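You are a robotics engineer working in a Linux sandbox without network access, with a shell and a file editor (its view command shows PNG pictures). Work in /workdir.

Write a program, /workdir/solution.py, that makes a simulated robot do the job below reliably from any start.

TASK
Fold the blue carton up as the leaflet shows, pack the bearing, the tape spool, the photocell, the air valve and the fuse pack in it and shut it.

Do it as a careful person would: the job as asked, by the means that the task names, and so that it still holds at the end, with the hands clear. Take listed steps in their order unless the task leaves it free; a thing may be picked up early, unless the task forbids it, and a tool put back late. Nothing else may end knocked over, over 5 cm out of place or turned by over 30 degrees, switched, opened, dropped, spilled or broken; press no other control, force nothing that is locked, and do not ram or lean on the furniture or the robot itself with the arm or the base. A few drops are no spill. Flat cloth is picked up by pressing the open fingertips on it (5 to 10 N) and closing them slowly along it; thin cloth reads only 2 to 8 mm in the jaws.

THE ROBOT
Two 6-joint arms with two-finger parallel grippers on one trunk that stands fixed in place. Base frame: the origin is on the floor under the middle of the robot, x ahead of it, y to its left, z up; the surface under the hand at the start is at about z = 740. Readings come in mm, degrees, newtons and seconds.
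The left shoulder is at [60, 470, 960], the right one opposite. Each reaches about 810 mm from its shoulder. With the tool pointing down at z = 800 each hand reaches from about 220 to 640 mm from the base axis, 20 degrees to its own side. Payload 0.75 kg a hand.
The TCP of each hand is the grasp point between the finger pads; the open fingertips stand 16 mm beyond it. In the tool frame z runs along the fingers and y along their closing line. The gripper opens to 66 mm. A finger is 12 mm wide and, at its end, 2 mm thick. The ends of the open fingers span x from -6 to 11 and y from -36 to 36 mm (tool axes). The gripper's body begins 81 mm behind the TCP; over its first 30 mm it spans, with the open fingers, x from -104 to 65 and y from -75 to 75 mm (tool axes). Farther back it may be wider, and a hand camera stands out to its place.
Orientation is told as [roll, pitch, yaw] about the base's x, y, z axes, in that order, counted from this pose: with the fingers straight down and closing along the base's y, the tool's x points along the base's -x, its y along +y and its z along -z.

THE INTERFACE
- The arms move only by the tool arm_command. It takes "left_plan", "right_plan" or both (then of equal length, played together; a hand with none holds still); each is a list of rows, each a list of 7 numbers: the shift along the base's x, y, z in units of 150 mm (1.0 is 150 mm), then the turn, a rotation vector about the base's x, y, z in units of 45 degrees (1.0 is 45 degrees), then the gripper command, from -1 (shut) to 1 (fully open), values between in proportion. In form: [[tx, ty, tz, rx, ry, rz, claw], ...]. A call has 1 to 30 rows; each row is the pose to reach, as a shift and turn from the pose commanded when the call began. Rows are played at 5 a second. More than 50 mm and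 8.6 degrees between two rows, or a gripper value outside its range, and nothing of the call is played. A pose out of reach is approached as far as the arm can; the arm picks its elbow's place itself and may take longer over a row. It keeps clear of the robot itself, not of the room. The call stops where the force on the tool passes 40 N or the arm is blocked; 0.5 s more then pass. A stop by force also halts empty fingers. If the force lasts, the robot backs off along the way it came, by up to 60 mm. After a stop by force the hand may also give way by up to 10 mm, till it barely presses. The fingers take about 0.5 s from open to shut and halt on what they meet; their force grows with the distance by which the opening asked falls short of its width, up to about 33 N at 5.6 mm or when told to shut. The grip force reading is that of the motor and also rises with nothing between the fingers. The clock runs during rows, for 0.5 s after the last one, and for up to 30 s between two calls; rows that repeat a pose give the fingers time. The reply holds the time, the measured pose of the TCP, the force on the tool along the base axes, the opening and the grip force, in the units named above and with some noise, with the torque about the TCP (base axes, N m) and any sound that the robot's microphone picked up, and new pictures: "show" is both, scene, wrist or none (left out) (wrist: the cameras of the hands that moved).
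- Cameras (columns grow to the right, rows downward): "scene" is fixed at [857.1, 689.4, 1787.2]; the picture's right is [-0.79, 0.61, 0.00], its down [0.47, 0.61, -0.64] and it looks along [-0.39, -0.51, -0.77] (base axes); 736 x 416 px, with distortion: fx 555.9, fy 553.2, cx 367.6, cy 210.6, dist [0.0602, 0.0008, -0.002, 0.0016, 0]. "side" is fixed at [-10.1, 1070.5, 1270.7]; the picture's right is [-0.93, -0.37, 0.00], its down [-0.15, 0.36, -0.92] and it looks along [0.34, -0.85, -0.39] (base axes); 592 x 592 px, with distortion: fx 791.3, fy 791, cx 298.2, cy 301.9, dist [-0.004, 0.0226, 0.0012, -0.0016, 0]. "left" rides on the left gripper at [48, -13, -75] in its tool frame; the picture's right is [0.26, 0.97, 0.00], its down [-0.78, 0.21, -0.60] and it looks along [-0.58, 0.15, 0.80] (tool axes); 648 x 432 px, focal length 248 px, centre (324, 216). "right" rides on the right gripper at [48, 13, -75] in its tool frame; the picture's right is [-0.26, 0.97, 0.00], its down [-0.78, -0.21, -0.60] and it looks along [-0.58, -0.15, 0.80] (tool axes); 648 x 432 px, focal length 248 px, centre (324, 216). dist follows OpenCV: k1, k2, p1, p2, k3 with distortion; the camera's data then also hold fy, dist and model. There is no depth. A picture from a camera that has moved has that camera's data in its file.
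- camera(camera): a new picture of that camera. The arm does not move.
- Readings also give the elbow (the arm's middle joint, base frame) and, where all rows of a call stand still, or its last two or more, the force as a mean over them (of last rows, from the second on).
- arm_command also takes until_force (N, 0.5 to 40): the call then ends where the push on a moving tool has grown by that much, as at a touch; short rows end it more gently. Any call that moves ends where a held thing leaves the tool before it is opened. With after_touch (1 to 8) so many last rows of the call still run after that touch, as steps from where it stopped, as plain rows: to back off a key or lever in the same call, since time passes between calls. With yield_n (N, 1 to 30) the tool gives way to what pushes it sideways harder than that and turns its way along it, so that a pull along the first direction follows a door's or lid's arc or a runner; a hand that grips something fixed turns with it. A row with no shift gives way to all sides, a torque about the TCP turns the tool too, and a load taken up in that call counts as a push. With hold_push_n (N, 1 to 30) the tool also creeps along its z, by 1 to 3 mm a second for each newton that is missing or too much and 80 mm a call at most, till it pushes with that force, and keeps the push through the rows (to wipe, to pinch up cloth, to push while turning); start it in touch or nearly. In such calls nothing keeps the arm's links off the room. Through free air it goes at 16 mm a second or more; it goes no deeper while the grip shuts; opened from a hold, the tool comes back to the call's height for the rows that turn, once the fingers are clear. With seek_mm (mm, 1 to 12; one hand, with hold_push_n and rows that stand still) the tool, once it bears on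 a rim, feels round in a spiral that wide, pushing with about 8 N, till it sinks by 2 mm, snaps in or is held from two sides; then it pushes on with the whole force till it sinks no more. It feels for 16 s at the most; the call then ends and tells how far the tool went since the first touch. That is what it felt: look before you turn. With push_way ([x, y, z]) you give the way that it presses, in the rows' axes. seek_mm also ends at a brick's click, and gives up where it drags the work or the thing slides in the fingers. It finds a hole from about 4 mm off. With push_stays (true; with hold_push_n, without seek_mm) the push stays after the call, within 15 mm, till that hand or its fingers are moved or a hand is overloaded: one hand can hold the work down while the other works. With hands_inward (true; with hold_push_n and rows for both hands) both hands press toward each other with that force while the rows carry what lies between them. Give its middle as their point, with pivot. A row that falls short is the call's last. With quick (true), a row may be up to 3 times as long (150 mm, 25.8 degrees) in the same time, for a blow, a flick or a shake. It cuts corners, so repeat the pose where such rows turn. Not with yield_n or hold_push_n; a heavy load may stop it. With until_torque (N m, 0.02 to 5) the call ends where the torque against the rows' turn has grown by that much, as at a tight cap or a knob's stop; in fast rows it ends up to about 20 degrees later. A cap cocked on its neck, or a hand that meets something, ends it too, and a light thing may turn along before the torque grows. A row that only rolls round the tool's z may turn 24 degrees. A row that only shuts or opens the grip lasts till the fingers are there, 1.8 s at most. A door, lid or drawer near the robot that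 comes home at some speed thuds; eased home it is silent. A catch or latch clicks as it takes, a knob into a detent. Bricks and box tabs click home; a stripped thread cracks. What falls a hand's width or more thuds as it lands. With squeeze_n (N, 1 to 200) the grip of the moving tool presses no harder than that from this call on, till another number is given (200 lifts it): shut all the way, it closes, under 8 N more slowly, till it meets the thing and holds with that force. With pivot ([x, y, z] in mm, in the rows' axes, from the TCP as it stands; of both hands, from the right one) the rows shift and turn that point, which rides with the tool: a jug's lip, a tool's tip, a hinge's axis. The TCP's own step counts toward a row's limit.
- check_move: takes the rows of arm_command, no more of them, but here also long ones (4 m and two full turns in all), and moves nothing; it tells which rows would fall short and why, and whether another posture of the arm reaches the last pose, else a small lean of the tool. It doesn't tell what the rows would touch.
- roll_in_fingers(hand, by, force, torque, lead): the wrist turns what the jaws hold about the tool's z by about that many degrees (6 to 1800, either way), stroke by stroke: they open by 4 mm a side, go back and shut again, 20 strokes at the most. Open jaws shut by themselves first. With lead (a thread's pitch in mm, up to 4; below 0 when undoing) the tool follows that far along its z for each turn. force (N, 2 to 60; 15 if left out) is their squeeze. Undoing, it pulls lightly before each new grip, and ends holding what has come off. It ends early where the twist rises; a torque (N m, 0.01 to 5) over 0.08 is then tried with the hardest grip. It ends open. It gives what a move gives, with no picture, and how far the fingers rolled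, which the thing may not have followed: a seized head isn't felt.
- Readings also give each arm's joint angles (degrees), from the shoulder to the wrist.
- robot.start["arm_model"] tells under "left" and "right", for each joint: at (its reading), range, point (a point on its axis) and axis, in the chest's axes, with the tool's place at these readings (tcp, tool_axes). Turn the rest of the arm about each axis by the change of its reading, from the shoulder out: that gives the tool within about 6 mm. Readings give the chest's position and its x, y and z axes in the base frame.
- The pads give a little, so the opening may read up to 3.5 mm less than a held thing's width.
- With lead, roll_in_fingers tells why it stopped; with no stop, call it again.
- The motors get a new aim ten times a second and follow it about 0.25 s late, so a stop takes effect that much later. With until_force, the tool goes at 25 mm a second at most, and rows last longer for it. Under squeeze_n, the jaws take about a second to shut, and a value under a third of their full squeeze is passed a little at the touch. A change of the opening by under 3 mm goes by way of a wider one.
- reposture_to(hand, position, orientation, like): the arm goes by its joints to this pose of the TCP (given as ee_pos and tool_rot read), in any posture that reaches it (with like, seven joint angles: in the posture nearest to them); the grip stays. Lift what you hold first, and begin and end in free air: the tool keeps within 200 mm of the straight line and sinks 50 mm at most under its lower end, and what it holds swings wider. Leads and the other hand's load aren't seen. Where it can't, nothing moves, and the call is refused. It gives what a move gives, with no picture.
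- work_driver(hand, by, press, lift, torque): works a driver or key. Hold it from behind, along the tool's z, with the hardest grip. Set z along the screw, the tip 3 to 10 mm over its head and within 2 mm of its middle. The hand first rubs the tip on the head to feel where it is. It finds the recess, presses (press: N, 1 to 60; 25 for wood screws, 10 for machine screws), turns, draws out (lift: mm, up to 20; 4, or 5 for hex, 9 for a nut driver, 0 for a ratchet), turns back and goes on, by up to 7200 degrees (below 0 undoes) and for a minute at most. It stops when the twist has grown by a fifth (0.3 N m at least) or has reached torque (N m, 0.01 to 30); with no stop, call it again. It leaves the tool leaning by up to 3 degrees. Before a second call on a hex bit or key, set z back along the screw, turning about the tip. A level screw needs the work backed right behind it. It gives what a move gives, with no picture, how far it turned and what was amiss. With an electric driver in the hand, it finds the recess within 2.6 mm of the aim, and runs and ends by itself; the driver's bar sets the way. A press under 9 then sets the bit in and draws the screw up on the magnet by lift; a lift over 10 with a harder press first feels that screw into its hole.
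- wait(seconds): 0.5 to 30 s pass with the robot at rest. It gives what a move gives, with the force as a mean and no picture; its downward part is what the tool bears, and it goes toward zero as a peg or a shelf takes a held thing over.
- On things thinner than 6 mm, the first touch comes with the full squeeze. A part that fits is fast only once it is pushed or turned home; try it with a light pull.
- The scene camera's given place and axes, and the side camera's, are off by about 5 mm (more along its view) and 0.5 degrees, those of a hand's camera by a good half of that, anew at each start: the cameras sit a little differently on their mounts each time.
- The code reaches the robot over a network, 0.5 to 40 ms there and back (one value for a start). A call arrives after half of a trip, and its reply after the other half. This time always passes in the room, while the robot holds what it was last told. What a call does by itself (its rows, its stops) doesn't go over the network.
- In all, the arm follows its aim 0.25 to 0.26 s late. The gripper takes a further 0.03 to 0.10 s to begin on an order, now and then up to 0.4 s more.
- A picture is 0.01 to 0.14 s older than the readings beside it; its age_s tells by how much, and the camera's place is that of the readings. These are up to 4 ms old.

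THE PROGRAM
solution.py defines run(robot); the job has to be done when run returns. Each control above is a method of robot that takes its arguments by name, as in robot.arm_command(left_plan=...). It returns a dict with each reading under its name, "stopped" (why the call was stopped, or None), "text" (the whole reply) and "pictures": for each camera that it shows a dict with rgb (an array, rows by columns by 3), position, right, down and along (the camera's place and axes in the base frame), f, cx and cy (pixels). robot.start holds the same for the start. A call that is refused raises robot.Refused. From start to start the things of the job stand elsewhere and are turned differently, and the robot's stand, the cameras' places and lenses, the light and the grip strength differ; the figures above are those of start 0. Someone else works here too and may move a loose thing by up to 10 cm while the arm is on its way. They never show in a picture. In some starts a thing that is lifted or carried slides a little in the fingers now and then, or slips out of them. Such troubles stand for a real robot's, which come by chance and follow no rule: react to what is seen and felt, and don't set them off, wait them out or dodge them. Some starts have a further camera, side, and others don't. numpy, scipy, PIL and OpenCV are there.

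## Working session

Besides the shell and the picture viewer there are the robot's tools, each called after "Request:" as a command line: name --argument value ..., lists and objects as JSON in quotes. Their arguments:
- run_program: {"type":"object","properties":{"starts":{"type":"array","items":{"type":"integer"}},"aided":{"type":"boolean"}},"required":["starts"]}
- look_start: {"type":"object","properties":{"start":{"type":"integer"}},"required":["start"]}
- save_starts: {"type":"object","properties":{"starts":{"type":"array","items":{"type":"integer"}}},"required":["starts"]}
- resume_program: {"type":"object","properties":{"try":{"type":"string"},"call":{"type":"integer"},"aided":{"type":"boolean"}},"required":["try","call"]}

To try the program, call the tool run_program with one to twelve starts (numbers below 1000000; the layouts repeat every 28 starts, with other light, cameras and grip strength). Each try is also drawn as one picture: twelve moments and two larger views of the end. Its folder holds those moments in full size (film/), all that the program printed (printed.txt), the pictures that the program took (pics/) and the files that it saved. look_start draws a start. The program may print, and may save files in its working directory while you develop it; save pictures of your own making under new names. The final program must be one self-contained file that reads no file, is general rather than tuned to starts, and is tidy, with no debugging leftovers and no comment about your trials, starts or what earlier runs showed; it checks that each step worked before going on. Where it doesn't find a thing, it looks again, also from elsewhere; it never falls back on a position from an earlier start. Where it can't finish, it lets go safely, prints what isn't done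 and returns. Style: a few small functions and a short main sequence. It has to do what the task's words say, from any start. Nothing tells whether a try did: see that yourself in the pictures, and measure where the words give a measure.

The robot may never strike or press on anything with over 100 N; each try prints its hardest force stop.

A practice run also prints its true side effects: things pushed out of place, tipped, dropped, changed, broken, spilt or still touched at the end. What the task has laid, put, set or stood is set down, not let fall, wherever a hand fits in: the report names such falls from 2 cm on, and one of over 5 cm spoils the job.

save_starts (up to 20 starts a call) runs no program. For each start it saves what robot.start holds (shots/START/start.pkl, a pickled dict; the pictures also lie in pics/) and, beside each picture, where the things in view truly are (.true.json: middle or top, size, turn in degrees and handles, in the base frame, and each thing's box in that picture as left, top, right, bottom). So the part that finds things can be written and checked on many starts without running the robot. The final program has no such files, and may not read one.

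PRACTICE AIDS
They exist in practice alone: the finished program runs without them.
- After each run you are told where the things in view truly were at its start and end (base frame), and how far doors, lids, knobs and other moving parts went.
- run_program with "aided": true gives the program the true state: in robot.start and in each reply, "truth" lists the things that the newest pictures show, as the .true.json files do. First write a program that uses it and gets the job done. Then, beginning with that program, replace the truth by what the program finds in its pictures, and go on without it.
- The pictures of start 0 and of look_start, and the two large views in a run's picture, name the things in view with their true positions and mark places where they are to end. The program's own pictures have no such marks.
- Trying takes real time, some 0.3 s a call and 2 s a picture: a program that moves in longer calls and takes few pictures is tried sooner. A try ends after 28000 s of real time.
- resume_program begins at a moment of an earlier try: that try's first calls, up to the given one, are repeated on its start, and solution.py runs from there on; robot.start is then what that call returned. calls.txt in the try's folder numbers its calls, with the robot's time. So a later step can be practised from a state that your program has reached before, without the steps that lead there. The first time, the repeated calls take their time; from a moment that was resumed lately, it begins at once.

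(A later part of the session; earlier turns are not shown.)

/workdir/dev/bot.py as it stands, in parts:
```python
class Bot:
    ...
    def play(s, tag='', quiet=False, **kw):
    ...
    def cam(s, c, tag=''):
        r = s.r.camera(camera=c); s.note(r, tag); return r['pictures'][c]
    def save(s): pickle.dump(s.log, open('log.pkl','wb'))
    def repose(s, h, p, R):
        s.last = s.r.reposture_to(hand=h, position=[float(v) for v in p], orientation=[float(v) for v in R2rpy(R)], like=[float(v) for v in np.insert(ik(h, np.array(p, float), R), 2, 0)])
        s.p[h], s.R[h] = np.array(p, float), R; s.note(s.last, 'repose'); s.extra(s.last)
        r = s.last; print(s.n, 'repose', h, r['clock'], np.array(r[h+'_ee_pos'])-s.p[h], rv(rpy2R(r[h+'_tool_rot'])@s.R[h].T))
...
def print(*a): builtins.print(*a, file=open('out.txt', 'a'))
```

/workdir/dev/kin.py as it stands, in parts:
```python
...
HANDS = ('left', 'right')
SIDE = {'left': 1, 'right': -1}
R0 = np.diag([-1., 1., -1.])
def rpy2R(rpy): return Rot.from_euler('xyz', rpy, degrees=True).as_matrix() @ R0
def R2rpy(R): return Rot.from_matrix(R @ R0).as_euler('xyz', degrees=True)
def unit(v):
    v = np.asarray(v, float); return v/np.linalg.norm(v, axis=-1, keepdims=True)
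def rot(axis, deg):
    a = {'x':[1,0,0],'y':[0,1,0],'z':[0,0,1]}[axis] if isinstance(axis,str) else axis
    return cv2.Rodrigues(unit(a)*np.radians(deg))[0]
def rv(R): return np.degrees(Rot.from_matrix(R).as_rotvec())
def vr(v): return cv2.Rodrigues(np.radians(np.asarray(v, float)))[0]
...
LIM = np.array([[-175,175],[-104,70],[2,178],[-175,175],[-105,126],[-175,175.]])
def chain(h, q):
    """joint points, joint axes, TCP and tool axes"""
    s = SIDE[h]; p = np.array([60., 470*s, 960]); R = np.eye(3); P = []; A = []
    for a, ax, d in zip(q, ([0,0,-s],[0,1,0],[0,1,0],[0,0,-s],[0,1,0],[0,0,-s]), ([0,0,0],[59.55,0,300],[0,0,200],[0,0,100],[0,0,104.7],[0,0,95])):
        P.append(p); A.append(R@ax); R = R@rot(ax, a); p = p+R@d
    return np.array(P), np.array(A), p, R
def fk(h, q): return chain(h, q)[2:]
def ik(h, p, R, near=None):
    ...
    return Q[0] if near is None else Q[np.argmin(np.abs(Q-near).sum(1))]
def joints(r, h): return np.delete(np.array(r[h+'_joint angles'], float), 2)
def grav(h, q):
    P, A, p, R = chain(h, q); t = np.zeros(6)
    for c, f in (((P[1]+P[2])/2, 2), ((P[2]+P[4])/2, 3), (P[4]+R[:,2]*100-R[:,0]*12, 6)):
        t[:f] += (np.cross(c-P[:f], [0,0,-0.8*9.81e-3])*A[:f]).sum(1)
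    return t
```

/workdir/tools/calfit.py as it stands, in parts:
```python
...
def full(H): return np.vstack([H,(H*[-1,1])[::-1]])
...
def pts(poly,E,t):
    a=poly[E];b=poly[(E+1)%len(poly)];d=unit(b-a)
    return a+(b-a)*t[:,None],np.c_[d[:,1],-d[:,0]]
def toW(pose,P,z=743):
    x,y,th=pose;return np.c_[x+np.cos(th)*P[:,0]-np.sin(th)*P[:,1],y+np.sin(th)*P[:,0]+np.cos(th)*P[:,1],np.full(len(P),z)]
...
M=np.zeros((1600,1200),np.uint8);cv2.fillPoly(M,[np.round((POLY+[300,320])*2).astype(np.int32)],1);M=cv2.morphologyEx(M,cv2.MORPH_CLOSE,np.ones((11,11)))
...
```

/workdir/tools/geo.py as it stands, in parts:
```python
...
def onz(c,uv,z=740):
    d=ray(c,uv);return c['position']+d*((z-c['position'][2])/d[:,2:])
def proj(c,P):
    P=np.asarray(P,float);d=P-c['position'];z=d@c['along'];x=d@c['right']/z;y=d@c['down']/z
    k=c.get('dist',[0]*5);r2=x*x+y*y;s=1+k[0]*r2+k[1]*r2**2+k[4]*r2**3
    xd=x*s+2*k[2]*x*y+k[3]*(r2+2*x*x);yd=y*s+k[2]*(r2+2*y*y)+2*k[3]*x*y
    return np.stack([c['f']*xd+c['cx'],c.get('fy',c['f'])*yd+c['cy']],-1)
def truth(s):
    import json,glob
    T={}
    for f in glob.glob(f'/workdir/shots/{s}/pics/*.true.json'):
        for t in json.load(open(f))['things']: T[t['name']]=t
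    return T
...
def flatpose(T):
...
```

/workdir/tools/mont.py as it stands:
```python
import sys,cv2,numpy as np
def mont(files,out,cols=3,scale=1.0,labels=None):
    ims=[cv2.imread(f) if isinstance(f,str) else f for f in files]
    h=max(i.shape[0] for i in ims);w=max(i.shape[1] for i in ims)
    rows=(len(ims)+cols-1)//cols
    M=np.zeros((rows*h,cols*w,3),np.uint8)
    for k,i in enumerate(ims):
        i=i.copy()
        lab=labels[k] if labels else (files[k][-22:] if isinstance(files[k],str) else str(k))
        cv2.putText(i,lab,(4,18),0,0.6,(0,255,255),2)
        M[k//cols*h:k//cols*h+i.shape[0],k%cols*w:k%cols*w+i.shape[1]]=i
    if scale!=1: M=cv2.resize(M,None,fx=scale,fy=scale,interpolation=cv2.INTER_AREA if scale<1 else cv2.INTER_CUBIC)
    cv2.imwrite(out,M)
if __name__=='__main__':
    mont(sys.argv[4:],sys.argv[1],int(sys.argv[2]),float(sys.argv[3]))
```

```bash
cd /workdir; cat >> dev/kin.py <<'E'
def true_fk(h, q, th):
    P, A, p, R = chain(h, q+th[:6])
    p = p+unit(P[2]-P[1])*th[11]+unit(P[4]-P[2])*th[12]
    T = vr([th[9], th[10], 0])
    return P[0]+th[6:9]+T@(p-P[0]), T@R
def true_ik(h, p, R, th, near=None):
    p1, R1 = p, R
    for i in range(3):
        q = ik(h, p1, R1, near)
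        if q is None: return None
        q = q-th[:6]; p2, R2 = true_fk(h, q, th); p1 = p1+p-p2; R1 = R@R2.T@R1
    return q
def true_cam(h, c, p, R, th):
    pt, Rt = true_fk(h, ik(h, p, R), th); d = dict(c)
    d['position'] = pt+Rt@(R.T@(c['position']-p)+th[13:16]); M = Rt@vr(th[16:19])@R.T
    for k in ('right','down','along'): d[k] = M@c[k]
    return d
E
cat > tools/nl.py <<'E'
from calfit import *
np.set_printoptions(precision=2)
D=[F for F in pickle.load(open('tmp/cal2.pkl','rb')) if F['rms']<.3]
H=np.array([[36.1, -182.6], [38.5, -185.7], [69.1, -185.7], [71.6, -182.7], [91.1, -182.7], [93.9, -136.3], [94.5, -129.6], [96.5, -129.6], [96.5, -80.0], [100.0, -80.0], [100.0, -138.0], [133.0, -137.9], [142.9, -118.3], [142.9, -78.2], [144.8, -78.7], [144.4, 78.5], [142.5, 78.0], [142.3, 115.1], [132.3, 134.8], [100.0, 135.0], [100.0, 80.0], [96.5, 80.0], [96.5, 129.7], [92.0, 129.7], [92.1, 136.7], [105.5, 142.2], [118.0, 156.0], [131.5, 180.6], [131.2, 261.0], [92.1, 276.5], [92.0, 282.9], [86.8, 282.7], [74.9, 322.4]])
SD=np.array([1,1,1,2,2,2,4,4,3,.5,.5,2,2,3,3,3,.3,.3,.3]);TH={}
for s in (3,15):
    for h in HANDS:
        S=[F for F in D if F['s']==s and F['h']==h]
        for F in S: F['W']=toW(F['pose'],pts(full(H),F['E'],F['t'])[0])
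        f=lambda th:np.r_[np.concatenate([((proj(true_cam(h,F['c'],F['p'],F['R'],th),F['W'])-F['m'])*F['n']).sum(1) for F in S]),th/SD]
        r=least_squares(f,np.zeros(19));r=least_squares(f,r.x,loss='soft_l1');print(s,h,r.fun.std(),r.x);TH[s,h]=r.x
pickle.dump(TH,open('tmp/th.pkl','wb'))
L=pickle.load(open('runs/005_start3/log.pkl','rb'));h='left'
for e in L[64:73]:
    q=joints(e['r'],h);P,A,p,R=chain(h,q);J=np.cross(A,p+16*R[:,2]-P)/1000
    print(q-ik(h,e['p'][h],e['R'][h]),J@[0,0,1],e['r']['left_ft_force'],e['r']['left_moment'],true_fk(h,q,TH[3,h])[0])
E
python3 tools/nl.py
```

```text
Traceback (most recent call last):
  File "/workdir/tools/nl.py", line 11, in <module>
    r=least_squares(f,np.zeros(19));r=least_squares(f,r.x,loss='soft_l1');print(s,h,r.fun.std(),r.x);TH[s,h]=r.x
  File "/workdir/tools/nl.py", line 10, in <lambda>
    f=lambda th:np.r_[np.concatenate([((proj(true_cam(h,F['c'],F['p'],F['R'],th),F['W'])-F['m'])*F['n']).sum(1) for F in S]),th/SD]
                                             ~~~~~~~~^^^^^^^^^^^^^^^^^^^^^^^^^^^
  File "/workdir/dev/kin.py", line 58, in true_cam
    pt, Rt = true_fk(h, ik(h, p, R), th); d = dict(c)
             ~~~~~~~^^^^^^^^^^^^^^^^^^^^
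  File "/workdir/dev/kin.py", line 46, in true_fk
    P, A, p, R = chain(h, q+th[:6])
                          ~^~~~~~~
TypeError: unsupported operand type(s) for +: 'NoneType' and 'float'
```

```bash
cd /workdir; python3 - <<'E'
s=open('dev/kin.py').read()
s=s.replace('''def true_cam(h, c, p, R, th):
    pt, Rt = true_fk(h, ik(h, p, R), th); d = dict(c)''','''def true_pose(h, q, p, R, th):
    (p0, R1), (p1, R2) = fk(h, q), true_fk(h, q, th)
    return p+p1-p0, R2@R1.T@R
def true_cam(h, c, q, p, R, th):
    pt, Rt = true_pose(h, q, p, R, th); d = dict(c)''')
open('dev/kin.py','w').write(s)
E
sed -i "s/F\['c'\],F\['p'\]/F['c'],F['q'],F['p']/" tools/nl.py; python3 tools/nl.py
```

```text
3 left 0.30465603343958814 [ 0.47  0.27 -0.13 -1.7   0.07  0.21 -1.13 -1.78  2.86  0.2  -0.18  0.85  0.76 -1.94 -1.97  0.22 -0.1  -0.13  0.02]
3 right 0.39704709502116253 [  0.17   0.5   -0.36  -0.71  -2.61   2.7  -10.74  -4.23  -0.99   0.87  -0.04  -0.3    1.24  -1.31   2.64   1.44  -0.    -0.4   -0.04]
15 left 0.30390912968233663 [-1.09 -0.2  -0.44  3.46  0.01  0.98 -2.96  3.53  3.14 -0.23  0.52  1.18  0.94  2.35 -3.74 -4.58  0.   -0.2  -0.07]
15 right 0.888051456217449 [ 0.08  1.34 -0.26 -0.36  1.48  1.16  3.95 -3.79  1.3   0.83 -0.63 -0.6   1.89 -4.58 -0.08  0.18  0.07 -0.03 -0.03]
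[ 0.19  0.46  0.39 -0.18  0.39  0.28] [ 0.   -0.55 -0.3  -0.01 -0.07 -0.  ] [-2.2, 3.3, 2.8] [0.15, 0.13, 0.03] [394.96  40.52 768.91]
[ 0.19  0.46  0.39 -0.1   0.29  0.18] [ 0.   -0.55 -0.3  -0.01 -0.07  0.  ] [-3.5, 4.0, 2.9] [0.14, 0.15, 0.03] [394.94  40.19 763.97]
[ 0.19  0.16  0.41 -0.11  0.37  0.08] [ 0.   -0.55 -0.3  -0.01 -0.07 -0.  ] [-4.3, 5.7, 7.1] [0.14, 0.16, 0.03] [395.32  39.71 761.68]
[ 0.19 -0.35  0.34 -0.23  0.35  0.09] [ 0.   -0.55 -0.3  -0.01 -0.07  0.  ] [-5.7, 7.6, 13.4] [0.19, 0.16, 0.03] [396.82  37.95 761.94]
[ 0.19 -0.87  0.29 -0.24  0.32  0.09] [ 0.   -0.55 -0.31 -0.01 -0.07 -0.  ] [-5.5, 6.8, 16.5] [0.24, 0.24, 0.03] [398.16  36.09 762.21]
[ 0.19 -1.3   0.25 -0.26  0.38  0.08] [ 0.   -0.56 -0.31 -0.01 -0.07  0.  ] [-8.1, 9.4, 21.8] [0.29, 0.21, 0.04] [399.11  34.8  761.41]
[ 0.19 -1.73  0.13 -0.27  0.33  0.08] [ 0.   -0.56 -0.31 -0.01 -0.08 -0.  ] [-9.3, 12.0, 25.9] [0.31, 0.23, 0.02] [400.61  32.7  761.27]
[ 0.09 -2.28  0.03 -0.27  0.28  0.07] [ 0.   -0.56 -0.31 -0.01 -0.08 -0.  ] [-10.6, 12.9, 28.5] [0.34, 0.23, 0.01] [403.07  30.91 762.13]
[ 0.09 -2.62 -0.26 -0.18  0.31 -0.03] [ 0.   -0.56 -0.31 -0.01 -0.08  0.  ] [-12.6, 13.8, 32.9] [0.32, 0.26, 0.05] [404.82  28.24 761.98]
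```

```bash
cd /workdir; cat >> dev/bot.py <<'E'
TIP = np.array([0, 0, 16.])
KP = np.radians([200, 265, 227, 80, 80, 30])
def tool(head, tilt, roll=0): return rot('z', head)@rot('y', -tilt)@R0@rot('z', roll)
class Bot2(Bot):
    def __init__(s, robot, th):
        super().__init__(robot); s.th = th
        s.qd = {h: joints(s.last, h) for h in HANDS}; s.dir = {h: np.zeros(6) for h in HANDS}
        s.F = {h: np.zeros(3) for h in HANDS}; s.bias = {h: np.zeros(6) for h in HANDS}
        s.data = {h: [] for h in HANDS}
    def feats(s, h, q, d):
        t = grav(h, q); return np.stack([np.ones(6), t, -d, -d*abs(t)], 1)
    def coef(s, h):
        m = np.array([[0,0,.11,0],[.1,.11,.15,.08],[.1,.11,.15,.1],[0,.55,.23,0],[0,.55,.2,0],[0,0,.2,0]]); sd = np.array([.15,.05,.12,.03])
        out = []
        for j in range(6):
            X = np.array([x[j] for x, e in s.data[h] if abs(x[j,2]) > .95]).reshape(-1,4); y = np.array([e[j] for x, e in s.data[h] if abs(x[j,2]) > .95])
            out.append(m[j]+np.linalg.solve(X.T@X/.12**2+np.diag(sd**-2.), X.T@(y-X@m[j])/.12**2))
        return np.array(out)
    def aim(s, h):
        p, R = true_fk(h, s.qd[h], s.th[h]); return p+R@TIP, R
    def tip(s, h):
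        p, R = true_pose(h, joints(s.last, h), np.array(s.last[h+'_ee_pos']), rpy2R(s.last[h+'_tool_rot']), s.th[h]); return p+R@TIP, R
    def solve(s, h, p, R, near=None):
        q = true_ik(h, np.asarray(p, float)-R@TIP, R, s.th[h], near)
        if q is None or (q < LIM[:,0]).any() or (q > LIM[:,1]).any(): raise Exception(f'unreachable {h} {p} {q}')
        return q
    def path(s, h, way, step=20, turn=6):
        rows = []; (p0, R1), g0, F0, q = s.aim(h), s.g[h], s.F[h], s.qd[h]
        for w in way:
            p, R, g, F = (list(w)+[None]*4)[:4]
            p = p0 if p is None else np.array(p, float); R = R1 if R is None else R; g = g0 if g is None else g; F = F0 if F is None else np.array(F, float)
            w = rv(R@R1.T); n = max(1, int(np.ceil(np.linalg.norm(p-p0)/step)), int(np.ceil(np.linalg.norm(w)/turn)))
            for k in range(1, n+1):
                q = s.solve(h, p0+(p-p0)*k/n, vr(w*k/n)@R1, q); rows.append((q, g0+(g-g0)*k/n, F0+(F-F0)*k/n))
            p0, R1, g0, F0 = p, R, g, F
        return rows
    def fly(s, h, p, R, g=None):
        q0, q1 = s.qd[h], s.solve(h, p, R); g = s.g[h] if g is None else g
        for n in range(1, 200):
            P = [fk(h, q0+(q1-q0)*k/n) for k in range(n+1)]
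            if all(np.linalg.norm(a[0]-b[0]) < 25 and np.linalg.norm(rv(a[1]@b[1].T)) < 6 for a, b in zip(P, P[1:])): break
        return [(q0+(q1-q0)*k/n, g, np.zeros(3)) for k in [*range(1, n), n-.4, n-.1, n]]
    def go(s, tag='', free=False, **kw):
        rows = {h: kw.pop(h) for h in HANDS if h in kw}; out = {}
        for h, L in rows.items():
            C = s.coef(h); out[h] = []; prev = (s.p[h], s.R[h])
            for q, g, F in L:
                s.dir[h] = np.clip(s.dir[h]+(q-s.qd[h])/.1, -1, 1); s.qd[h] = q; s.F[h] = F
                P, A, p, R = chain(h, q)
                p, R = fk(h, q-(s.feats(h, q, s.dir[h])*C).sum(1)+s.bias[h]+np.cross(A, p+R@TIP-P)@F/1000/KP)
                if np.linalg.norm(p-prev[0]) > 48 or np.linalg.norm(rv(R@prev[1].T)) > 8.4: out[h].append(((p+prev[0])/2, vr(rv(R@prev[1].T)/2)@prev[1], g))
                out[h].append((p, R, g)); prev = (p, R)
        r = s.play(tag, True, **out, **kw)
        for h in rows:
            if free: s.data[h].append((s.feats(h, s.qd[h], s.dir[h]), joints(r, h)-s.q(h)))
            print(s.n, tag, h[0], 'tip', s.C.T@(s.tip(h)[0]-s.c), 'err', s.C.T@(s.tip(h)[0]-s.aim(h)[0]), 'F', s.C.T@r[h+'_ft_force'], 'w', r[h+'_gripper_width'], r['stopped'] or '')
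        if r['pictures']: s.angles(r)
        return r
    def angles(s, r):
        print('      ', '; '.join(f"{t['name'][12:]} {t['now']}" if 'now' in t else f"{t['centre']} {t['yaw']} {t['tilt']}" for t in r.get('truth', []) if abs(t.get('now', 0)) > .7 or t['name'] == 'blue carton'))
    c = np.zeros(3); C = np.eye(3)
    def W(s, *p): return s.c+s.C@np.array(p, float)
E
cat > dev/head3.py <<'E'
TH = {'left': np.array([0.47,0.27,-0.13,-1.7,0.07,0.21,-1.13,-1.78,2.86,0.2,-0.18,0.85,0.76,-1.94,-1.97,0.22,-0.1,-0.13,0.02]), 'right': np.array([0.17,0.5,-0.36,-0.71,-2.61,2.7,-10.74,-4.23,-0.99,0.87,-0.04,-0.3,1.24,-1.31,2.64,1.44,-0.,-0.4,-0.04])}
E
python3 -c "
import sys;sys.path.insert(0,'tools')
from geo import *
print('POSE =',tuple(map(float,flatpose(truth(3)))))" >> dev/head3.py
cat > dev/e4.py <<'E'
def run(robot):
    b = Bot2(robot, TH)
    try:
        for h in HANDS: b.repose(h, [400, 350*SIDE[h], 1000], rpy2R([0,0,0])); b.qd[h] = b.q(h)
        tip = np.array([400, 60, 900]); R = tool(57, 80, 0); mid = tip-R[:,2]*55
        b.go('r', True, right=b.fly('right', tip, R, 66))
        RL = tool(-40, 10, 0); look = RL@unit([-.22,.12,1]); pl = mid-look*175-RL@[48,-13,-75-16]
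        b.go('l', True, left=b.fly('left', pl, RL, 66))
        for k, roll in enumerate((-135,-90,-60,-30,0,30,60,90,135,170)):
            b.go('hand', True, right=b.fly('right', tip, tool(57, 80, roll), 66), show='none'); b.cam('left', 'hand')
        for roll in (90, 0):
            b.go('hand', True, right=b.fly('right', tip, tool(57, 80, roll), 0)); b.cam('left', 'hand')
        b.go('l', True, left=b.fly('left', pl-look*130-R[:,2]*70, RL, 66))
        for roll in (0, 90):
            b.go('hand', True, right=b.fly('right', tip, tool(57, 80, roll), 0)); b.cam('left', 'hand')
    finally:
        b.save()
E
cat dev/kin.py dev/bot.py dev/head3.py dev/e4.py > solution.py
```

```text
(no output)
```

Request:
run_program --starts '[3]' --aided true

```text
start 3: the program crashed; ended at 3 s after 2 calls; force stops 0; side effects: none; picture: runs/006_start3/film.png
truly, at the start (base frame, mm): blue carton middle [396.0, 20.0, 741.0], turned 173.0 degrees; bearing middle [374.0, 360.0, 749.0], turned -137.0 degrees; blue carton inside top [396.0, 19.0, 743.0], turned 173.0 degrees; tape spool middle [529.0, 282.0, 749.0], turned 66.0 degrees; photocell middle [266.0, 235.0, 749.0], turned -103.0 degrees; air valve middle [468.0, -368.0, 750.0], turned -5.0 degrees; fuse pack middle [299.0, -407.0, 749.0], turned -82.0 degrees; blue carton right front ear middle [291.0, 142.0, 741.0], turned to -0.0 degrees (shut 90.0, open 0.0); blue carton front wall middle [410.0, 125.0, 741.0], turned to -0.0 degrees (shut 90.0, open 0.0); blue carton wall top middle [414.0, 152.0, 741.0], turned to -0.0 degrees (shut 90.0, open 0.0); blue carton inner wall middle [417.0, 179.0, 741.0], turned to 0.0 degrees (shut 90.0, open 0.0); blue carton right side middle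 [277.0, 36.0, 741.0], turned to 0.0 degrees (shut 90.0, open 0.0); blue carton right lid wing middle [260.0, -173.0, 741.0], turned to 0.0 degrees (shut 90.0, open 0.0); blue carton lid middle [370.0, -184.0, 741.0], turned to 0.0 degrees (shut 90.0, open 0.0); blue carton back wall middle [383.0, -85.0, 741.0], turned to -0.0 degrees (shut 90.0, open 0.0); blue carton right back ear middle [263.0, -68.0, 741.0], turned to 0.0 degrees (shut 90.0, open 0.0)
truly, at the end (base frame, mm): blue carton middle [396.0, 20.0, 741.0], turned 173.0 degrees; bearing middle [374.0, 360.0, 749.0], turned -137.0 degrees; blue carton inside top [396.0, 19.0, 743.0], turned 173.0 degrees; tape spool middle [529.0, 282.0, 749.0], turned 66.0 degrees; photocell middle [266.0, 235.0, 749.0], turned -103.0 degrees; air valve middle [468.0, -368.0, 750.0], turned -5.0 degrees; fuse pack middle [299.0, -407.0, 749.0], turned -82.0 degrees; blue carton lid flap middle [357.0, -279.0, 741.0], turned to 0.0 degrees (shut 90.0, open 0.0); blue carton left lid wing middle [479.0, -202.0, 741.0], turned to 0.0 degrees (shut 90.0, open 0.0); blue carton lid middle [370.0, -184.0, 741.0], turned to 0.0 degrees (shut 90.0, open 0.0); blue carton inner wall middle [417.0, 179.0, 741.0], turned to 0.0 degrees (shut 90.0, open 0.0); blue carton wall top middle [414.0, 152.0, 741.0], turned to -0.0 degrees (shut 90.0, open 0.0); blue carton right lid wing middle [260.0, -173.0, 741.0], turned to 0.0 degrees (shut 90.0, open 0.0); blue carton front wall middle [410.0, 125.0, 741.0], turned to -0.0 degrees (shut 90.0, open 0.0); blue carton right front ear middle [291.0, 142.0, 741.0], turned to -0.0 degrees (shut 90.0, open 0.0); blue carton back wall middle [383.0, -85.0, 741.0], turned to -0.0 degrees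 (shut 90.0, open 0.0)
truly, parts that move: blue carton right front ear turns from 90 (shut) to 0 (open) degrees: -0 at the start, -0 to -0 on the way, -0 at the end; blue carton front wall turns from 90 (shut) to 0 (open) degrees: -0 at the start, -0 to -0 on the way, -0 at the end; blue carton wall top turns from 90 (shut) to 0 (open) degrees: -0 at the start, -0 to -0 on the way, -0 at the end; blue carton inner wall turns from 90 (shut) to 0 (open) degrees: 0 at the start, 0 to 0 on the way, 0 at the end; blue carton right side turns from 90 (shut) to 0 (open) degrees: 0 at the start, 0 to 0 on the way, 0 at the end; blue carton right lid wing turns from 90 (shut) to 0 (open) degrees: 0 at the start, 0 to 0 on the way, 0 at the end; blue carton lid turns from 90 (shut) to 0 (open) degrees: 0 at the start, 0 to 0 on the way, 0 at the end; blue carton back wall turns from 90 (shut) to 0 (open) degrees: -0 at the start, -0 to -0 on the way, -0 at the end
Traceback (most recent call last):
  File "solution.py", line 193, in run
    b.go('r', True, right=b.fly('right', tip, R, 66))
                          ~~~~~^^^^^^^^^^^^^^^^^^^^^
  File "solution.py", line 161, in fly
    q0, q1 = s.qd[h], s.solve(h, p, R); g = s.g[h] if g is None else g
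                      ~~~~~~~^^^^^^^^^
  File "solution.py", line 148, in solve
    if q is None or (q < LIM[:,0]).any() or (q > LIM[:,1]).any(): raise Exception(f'unreachable {h} {p} {q}')
                                                                  ^^^^^^^^^^^^^^^^^^^^^^^^^^^^^^^^^^^^^^^^^^^
Exception: unreachable right [400  60 900] [ 56.4  37.1 102.1 180.1  41.2 177.2]
```

```bash
cd /workdir; cat > tools/mock.py <<'E'
import sys,os,pickle;sys.path[:0]=['/workdir/tools','/workdir/dev']
from kin import *
import geo,runpy
class Mock:
    class Refused(Exception): pass
    def __init__(s,n):
        s.start=pickle.load(open(f'/workdir/shots/{n}/start.pkl','rb'));s.start['truth']=list(geo.truth(n).values())
        s.q={h:joints(s.start,h) for h in HANDS};s.g={h:66 for h in HANDS};s.t=0;s.n=0
    def rep(s):
        s.n+=1;r=dict(s.start,pictures={},text='clock',clock=round(s.t,1))
        for h in HANDS:
            p,R=fk(h,s.q[h]);r[h+'_ee_pos']=list(p);r[h+'_tool_rot']=list(R2rpy(R));r[h+'_joint angles']=list(np.insert(s.q[h],2,0));r[h+'_gripper_width']=s.g[h]
        return r
    def arm_command(s,**k):
        for h in HANDS:
            if h+'_plan' in k:
                p,R=fk(h,s.q[h]);pp,RR=p,R;n=len(k[h+'_plan'])
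                for w in np.array(k[h+'_plan']):
                    p1,R1=p+w[:3]*150,vr(w[3:6]*45)@R
                    assert np.linalg.norm(p1-pp)<=50 and np.linalg.norm(rv(R1@RR.T))<=8.6
                    q=ik(h,p1,R1,s.q[h]);pp,RR=p1,R1
                    if abs(q-s.q[h]).max()>22 or q[2]<22: print('MOCK call',s.n+1,h,'jump/stretch',s.q[h],q)
                    s.q[h]=q;s.g[h]=(w[6]+1)*33
        s.t+=n*.2+.5;return s.rep()
    def reposture_to(s,hand,position,orientation,like):
        s.q[hand]=ik(hand,np.array(position),rpy2R(orientation));return s.rep()
    def wait(s,seconds): return s.rep()
    def camera(s,camera): s.n+=1;return s.start
os.chdir('/workdir/tmp');open('out.txt','w');m=Mock(int(sys.argv[1]));runpy.run_path('/workdir/solution.py')['run'](m);print('ok',m.n,'calls',m.t,'s')
E
sed -i 's/tool(57, 80/tool(57, 35/g; s/tip = np.array(\[400, 60, 900\])/tip = np.array([380, 0, 800])/; s/RL = tool(-40, 10, 0)/RL = tool(-123, 35, 0)/' dev/e4.py
cat dev/kin.py dev/bot.py dev/head3.py dev/e4.py > solution.py; python3 tools/mock.py 3
```

```text
ok 33 calls 49.90000000000001 s
```

Request:
run_program --starts '[3]' --aided true

```text
start 3: the program crashed; ended at 37 s after 25 calls; force stops 0; side effects: none; picture: runs/007_start3/film.png
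truly, at the start (base frame, mm): blue carton middle [396.0, 20.0, 741.0], turned 173.0 degrees; bearing middle [374.0, 360.0, 749.0], turned -137.0 degrees; blue carton inside top [396.0, 19.0, 743.0], turned 173.0 degrees; tape spool middle [529.0, 282.0, 749.0], turned 66.0 degrees; photocell middle [266.0, 235.0, 749.0], turned -103.0 degrees; air valve middle [468.0, -368.0, 750.0], turned -5.0 degrees; fuse pack middle [299.0, -407.0, 749.0], turned -82.0 degrees; blue carton right front ear middle [291.0, 142.0, 741.0], turned to -0.0 degrees (shut 90.0, open 0.0); blue carton front wall middle [410.0, 125.0, 741.0], turned to -0.0 degrees (shut 90.0, open 0.0); blue carton wall top middle [414.0, 152.0, 741.0], turned to -0.0 degrees (shut 90.0, open 0.0); blue carton inner wall middle [417.0, 179.0, 741.0], turned to 0.0 degrees (shut 90.0, open 0.0); blue carton right side middle [277.0, 36.0, 741.0], turned to 0.0 degrees (shut 90.0, open 0.0); blue carton right lid wing middle [260.0, -173.0, 741.0], turned to 0.0 degrees (shut 90.0, open 0.0); blue carton lid middle [370.0, -184.0, 741.0], turned to 0.0 degrees (shut 90.0, open 0.0); blue carton back wall middle [383.0, -85.0, 741.0], turned to -0.0 degrees (shut 90.0, open 0.0); blue carton right back ear middle [263.0, -68.0, 741.0], turned to 0.0 degrees (shut 90.0, open 0.0)
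truly, at the end (base frame, mm): blue carton middle [396.0, 20.0, 741.0], turned 173.0 degrees; bearing middle [374.0, 360.0, 749.0], turned -137.0 degrees; blue carton inside top [396.0, 19.0, 743.0], turned 173.0 degrees; tape spool middle [529.0, 282.0, 749.0], turned 66.0 degrees; photocell middle [266.0, 235.0, 749.0], turned -103.0 degrees; air valve middle [468.0, -368.0, 750.0], turned -5.0 degrees; fuse pack middle [299.0, -407.0, 749.0], turned -82.0 degrees; blue carton right side middle [277.0, 36.0, 741.0], turned to 0.0 degrees (shut 90.0, open 0.0); blue carton right front ear middle [291.0, 142.0, 741.0], turned to -0.0 degrees (shut 90.0, open 0.0); blue carton right back ear middle [263.0, -68.0, 741.0], turned to 0.0 degrees (shut 90.0, open 0.0); blue carton front wall middle [410.0, 125.0, 741.0], turned to -0.0 degrees (shut 90.0, open 0.0); blue carton wall top middle [414.0, 152.0, 741.0], turned to -0.0 degrees (shut 90.0, open 0.0); blue carton back wall middle [383.0, -85.0, 741.0], turned to -0.0 degrees (shut 90.0, open 0.0); blue carton inner wall middle [417.0, 179.0, 741.0], turned to 0.0 degrees (shut 90.0, open 0.0); blue carton left side middle [516.0, 5.0, 741.0], turned to 0.0 degrees (shut 90.0, open 0.0); blue carton left back ear middle [502.0, -100.0, 741.0], turned to 0.0 degrees (shut 90.0, open 0.0)
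truly, parts that move: blue carton right front ear turns from 90 (shut) to 0 (open) degrees: -0 at the start, -0 to -0 on the way, -0 at the end; blue carton front wall turns from 90 (shut) to 0 (open) degrees: -0 at the start, -0 to -0 on the way, -0 at the end; blue carton wall top turns from 90 (shut) to 0 (open) degrees: -0 at the start, -0 to -0 on the way, -0 at the end; blue carton inner wall turns from 90 (shut) to 0 (open) degrees: 0 at the start, 0 to 0 on the way, 0 at the end; blue carton right side turns from 90 (shut) to 0 (open) degrees: 0 at the start, 0 to 0 on the way, 0 at the end; blue carton right lid wing turns from 90 (shut) to 0 (open) degrees: 0 at the start, 0 to 0 on the way, 0 at the end; blue carton lid turns from 90 (shut) to 0 (open) degrees: 0 at the start, 0 to 0 on the way, 0 at the end; blue carton back wall turns from 90 (shut) to 0 (open) degrees: -0 at the start, -0 to -0 on the way, -0 at the end
Traceback (most recent call last):
  File "solution.py", line 199, in run
    b.go('hand', True, right=b.fly('right', tip, tool(57, 35, roll), 0)); b.cam('left', 'hand')
    ~~~~^^^^^^^^^^^^^^^^^^^^^^^^^^^^^^^^^^^^^^^^^^^^^^^^^^^^^^^^^^^^^^^^
  File "solution.py", line 176, in go
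    r = s.play(tag, True, **out, **kw)
  File "solution.py", line 104, in play
    s.last = s.r.arm_command(**plans, **kw)
             ~~~~~~~~~~~~~~~^^^^^^^^^^^^^^^
Refused: row 1 steps farther than a row can; nothing moved
```

```bash
cd /workdir; R=$(ls -d runs/* | tail -1); cat $R/out.txt | cut -c1-120; python3 tools/mont.py tmp/m.png 4 0.75 $(ls $R/pics/*left.png | tail -14)
```

```text
1 repose left 1.4 [ 0.1 -1.1 -8.5] [0.4 1.5 0.1]
2 repose right 2.7 [-0.1  1.1 -8.1] [-0.4  1.5  0. ]
3 r r tip [380.7  -0.4 799. ] err [ 0.7 -0.4 -1. ] F [-4.9 -5.1  3.3] w 66.0 
4 l l tip [377.8   8.6 915.1] err [ 1.3  0.5 -0.6] F [-7.8  7.3  0.5] w 66.0 
   !! stops so far: 1
   !! stopped in row 25 (right hand): the arm was blocked (hand on the other arm); the commanded pose is now the measure
5 hand r tip [444.6 -42.5 803.6] err [ 64.6 -42.5   3.6] F [2.5 2.1 0.3] w 66.0 stopped in row 25 (right hand): the arm 
   !! stops so far: 1
7 hand r tip [411.2 -31.4 795.7] err [ 31.2 -31.4  -4.3] F [-2.4 -3.4 -1.9] w 66.0 
   !! stops so far: 1
9 hand r tip [401.  -22.7 797.4] err [ 21.  -22.7  -2.6] F [-2.8 -3.5 -1.1] w 66.0 
   !! stops so far: 1
11 hand r tip [395.9 -17.2 799.3] err [ 15.9 -17.2  -0.7] F [-4.1 -4.3 -0.7] w 66.0 
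   !! stops so far: 1
13 hand r tip [371.9   4.5 802.7] err [-8.1  4.5  2.7] F [-5.5  5.3  0.7] w 66.0 
   !! stops so far: 2
   !! stopped in row 7 (right hand): the arm was blocked (hand on the other arm); the commanded pose is now the measured
15 hand r tip [350.6  24.1 810.7] err [-29.4  24.1  10.7] F [-0.9 -1.7  0.4] w 66.0 stopped in row 7 (right hand): the a
   !! stops so far: 2
17 hand r tip [330.5  37.5 809.2] err [-49.5  37.5   9.2] F [-0.3  5.8 -1.2] w 66.0 
   !! stops so far: 2
19 hand r tip [330.   37.4 805.3] err [-50.   37.4   5.3] F [-4.9  8.8 -3.3] w 66.0 
   !! stops so far: 3
   !! stopped in row 11 (right hand): the arm was blocked (hand on the other arm); the commanded pose is now the measure
21 hand r tip [299.1  63.2 820.8] err [-80.9  63.2  20.8] F [-0.9  0.   0.9] w 66.0 stopped in row 11 (right hand): the 
   !! right hand out of reach, approached as far as the arm can: row 5 (row 5: joint 6 at its end (1 is at the shoulder)
   !! stops so far: 3
23 hand r tip [306.1  58.3 819.8] err [-73.9  58.3  19.8] F [2.7 0.  2.6] w 66.0 
```

View /workdir/tmp/m.png

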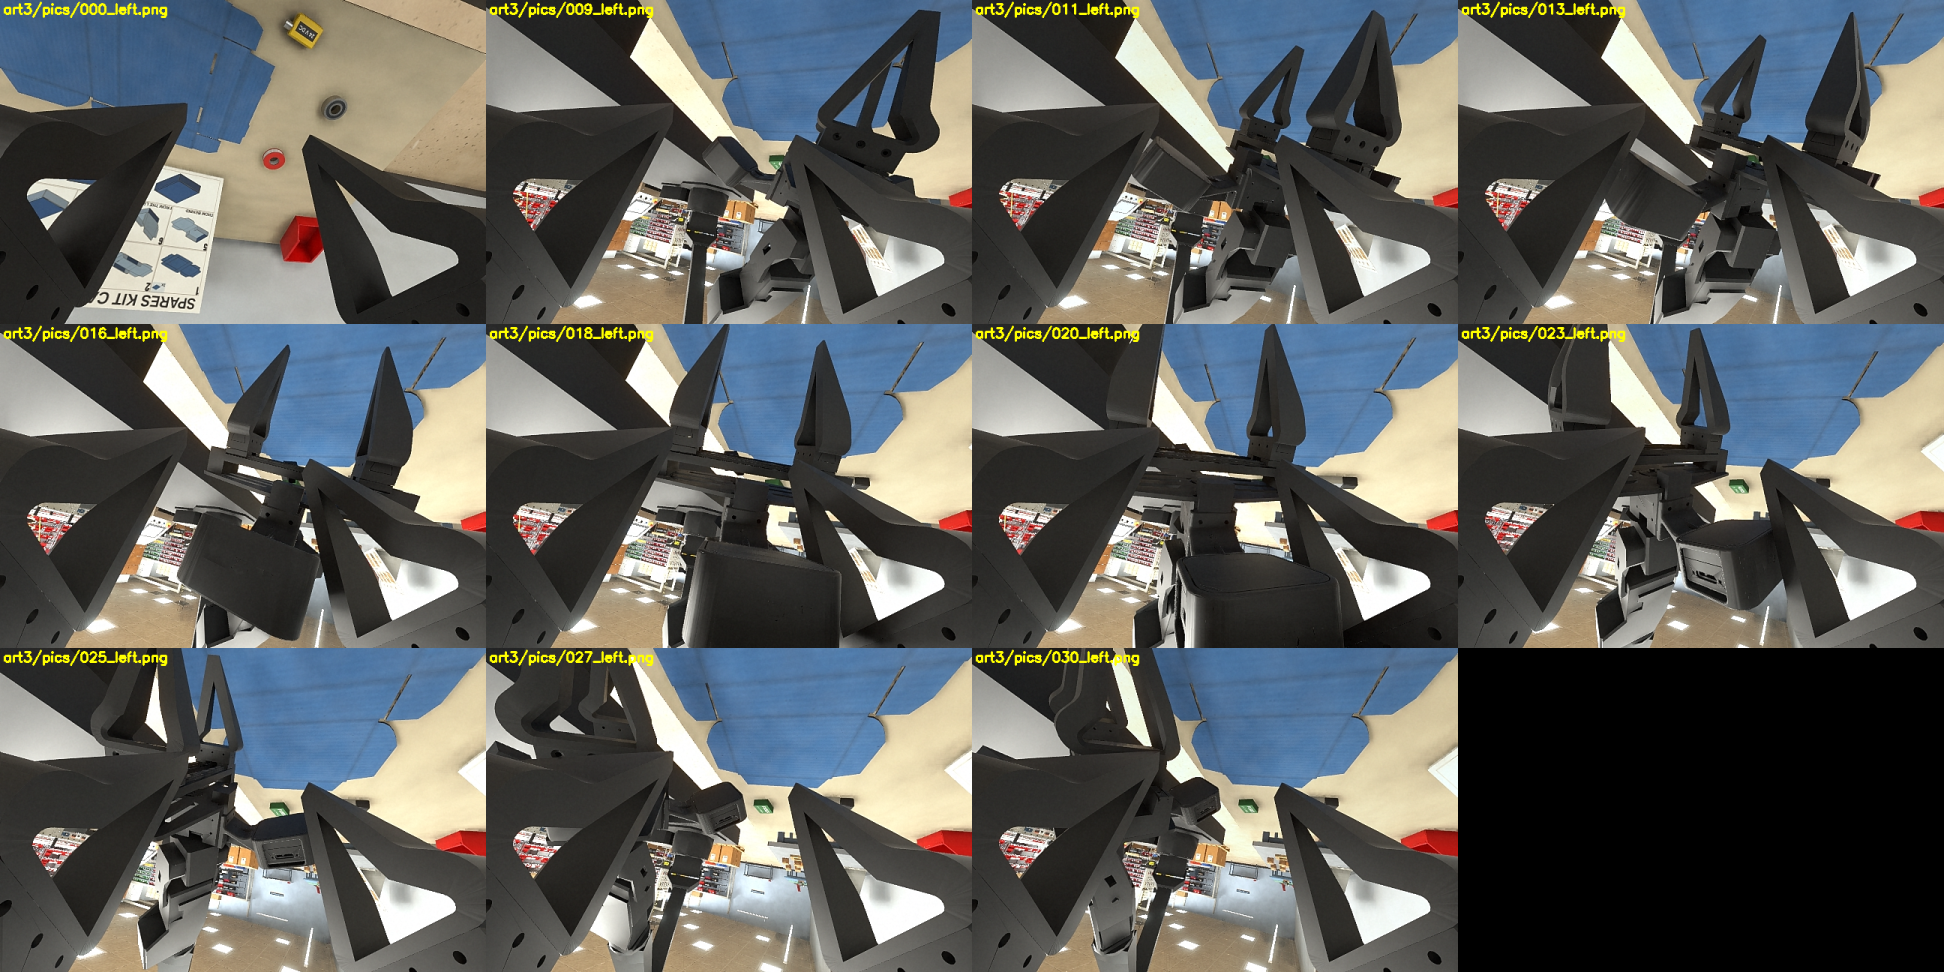

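```bash
cd /workdir; cat > tools/carve.py <<'E'
from calfit import *
TH=pickle.load(open('tmp/th.pkl','rb'))
L=pickle.load(open('runs/007_start3/log.pkl','rb'))
def carve(xs,ys,zs):
  G=np.stack(np.meshgrid(xs,ys,zs,indexing='ij'),-1).reshape(-1,3).astype(np.float32);miss=np.zeros(len(G),int)
  for e in L:
    if e['tag']=='hand' and e['r']['pictures']:
        l=e['last'];a=lambda h:(joints(l,h),np.array(l[h+'_ee_pos']),rpy2R(l[h+'_tool_rot']),TH[3,h])
        c=true_cam('left',e['r']['pictures']['left'],*a('left'));p,R=true_pose('right',*a('right'))
        bg=c['rgb'].max(2)>120;W=G@R.T+p;uv=np.round(proj(c,W)).astype(int);ok=(uv>=0).all(1)&(uv<[648,432]).all(1)&((W-c['position'])@c['along']>5)
        miss[ok]+=bg[uv[ok,1],uv[ok,0]]
  return G[miss<=1]
G=carve(np.arange(-35,40,.7),np.arange(-70,70,.7),np.arange(-80,20,2.))
for z in (18,16,14,12,10,6,0,-10,-20,-30,-40,-50,-56,-60,-70,-80):
    o=[]
    for s in (1,-1):
        S=G[(G[:,2]==z)&(G[:,1]*s>0)];o+=[np.r_[S[:,0].min(),S[:,0].max(),S[:,1].min(),S[:,1].max()] if len(S) else '-']
    print(z,*o)
E
python3 tools/carve.py; python3 - <<'E'
import cv2,numpy as np
a=[cv2.resize(cv2.imread(f'/workdir/runs/007_start3/pics/{n}_left.png')[0:210,x:x+300],None,fx=2.2,fy=2.2,interpolation=cv2.INTER_CUBIC) for n,x in(('009',340),('013',280),('016',280))]
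cv2.imwrite('/workdir/tmp/a.png',(255*(np.hstack(a)/255)**.7).astype(np.uint8))
E
```

```text
18 [ 0.7 17.5 36.4 57.4] [-35.  -21.  -46.2 -11.9]
16 [-2.1 21.  32.9 52.5] [-35.    9.1 -40.6 -32.9]
14 [-4.2 23.8 30.8 53.2] [ -2.1  10.5 -37.1 -31.5]
12 [-7.  26.6 30.8 57.4] [ -3.5  10.5 -39.2 -30.8]
10 [-7.7 30.1 30.1 60.9] [ -4.2  11.2 -39.9 -30.8]
6 [-10.5  33.6  28.7  65.8] [ -5.6  37.1 -67.2 -31.5]
0 [-14.   39.9  28.   69.3] [ -8.4  28.  -65.8 -30.8]
-10 [-14.   39.9  34.3  69.3] [-11.9  36.4 -53.9 -30.8]
-20 [-18.2  39.9  35.7  69.3] [-15.4  39.9 -57.4 -31.5]
-30 [-22.4  39.9  36.4  69.3] [-19.6  37.8 -61.6 -32.2]
-40 [-28.   39.9  37.1  69.3] [-23.1  39.9 -65.1 -32.9]
-50 [-26.6  39.9  35.7  67.9] [-26.6  39.9 -65.8 -34.3]
-56 [-29.4  30.1  34.3  69.3] [-25.9  37.8 -69.3 -32.2]
-60 [-33.6  30.8  34.3  69.3] [-23.8  32.9 -67.9 -34.3]
-70 [-35.   39.9   0.   69.3] [-32.2  31.5 -67.9  -0.7]
-80 [-35.   39.9   0.   69.3] [-35.   39.9 -70.   -0.7]
```

View /workdir/tmp/a.png

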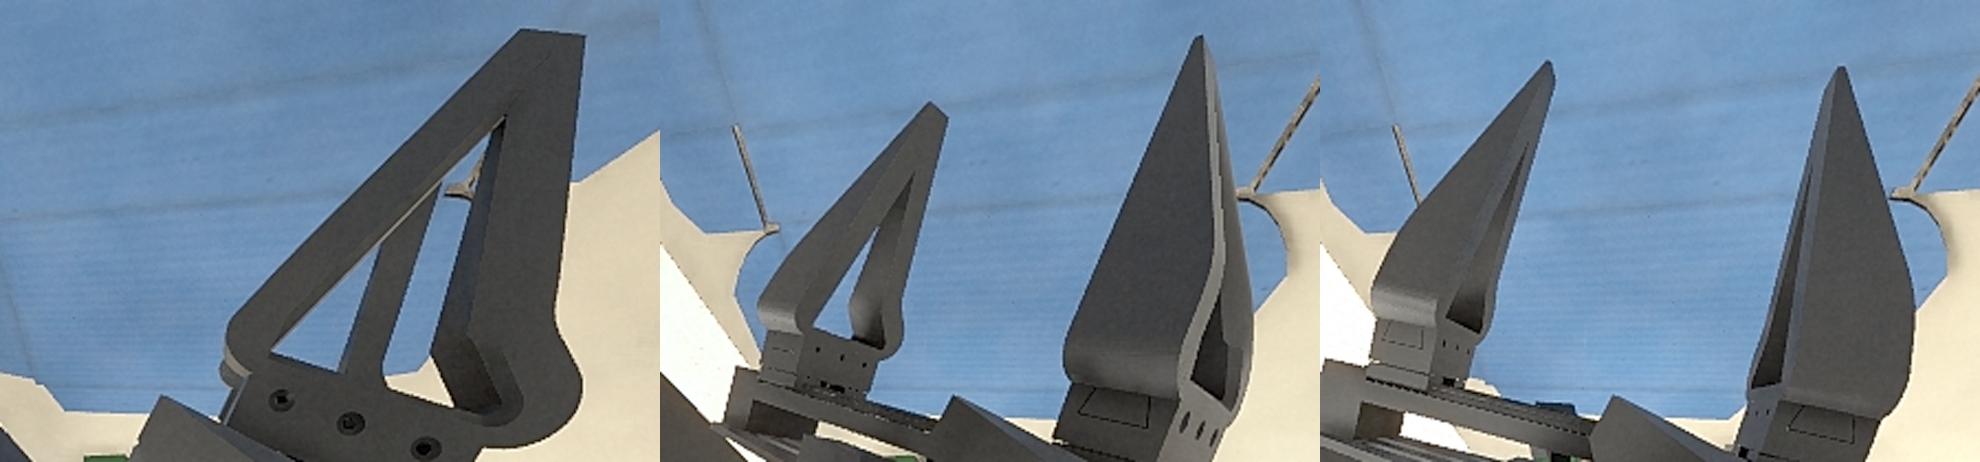

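```bash
cd /workdir; python3 - <<'E'
import sys,pickle;sys.path.insert(0,'tools')
from geo import *
from mont import mont
np.set_printoptions(precision=0,suppress=True)
c=pickle.load(open('shots/0/start.pkl','rb'))['pictures']['scene']
print(onz(c,[[632,333],[282,42]],833),onz(c,[[626,350]],783),onz(c,[[626,350]],793))
ims=[]
ys,xs=np.meshgrid(np.arange(600,-600,-3.),np.arange(900,120,-3.))
for s in range(28):
    c=pickle.load(open(f'shots/{s}/start.pkl','rb'))['pictures']['scene']
    uv=proj(c,np.stack([xs,ys,xs*0+740],-1)).astype(np.float32);im=cv2.remap(c['rgb'],uv[...,0],uv[...,1],cv2.INTER_LINEAR)[...,::-1].copy()
    for x in range(200,900,100):
        for y in range(-500,600,100): cv2.circle(im,((600-y)//3,(900-x)//3),2 if (x,y)==(400,0) else 1,(0,0,255) if x in(200,400,600) else (255,255,255),-1)
    ims.append(im)
mont(ims,'tmp/m.png',5)
E
```

```text
[[ 163.  592.  833.]
 [ 176. -621.  833.]] [[167. 602. 783.]] [[174. 602. 793.]]
```

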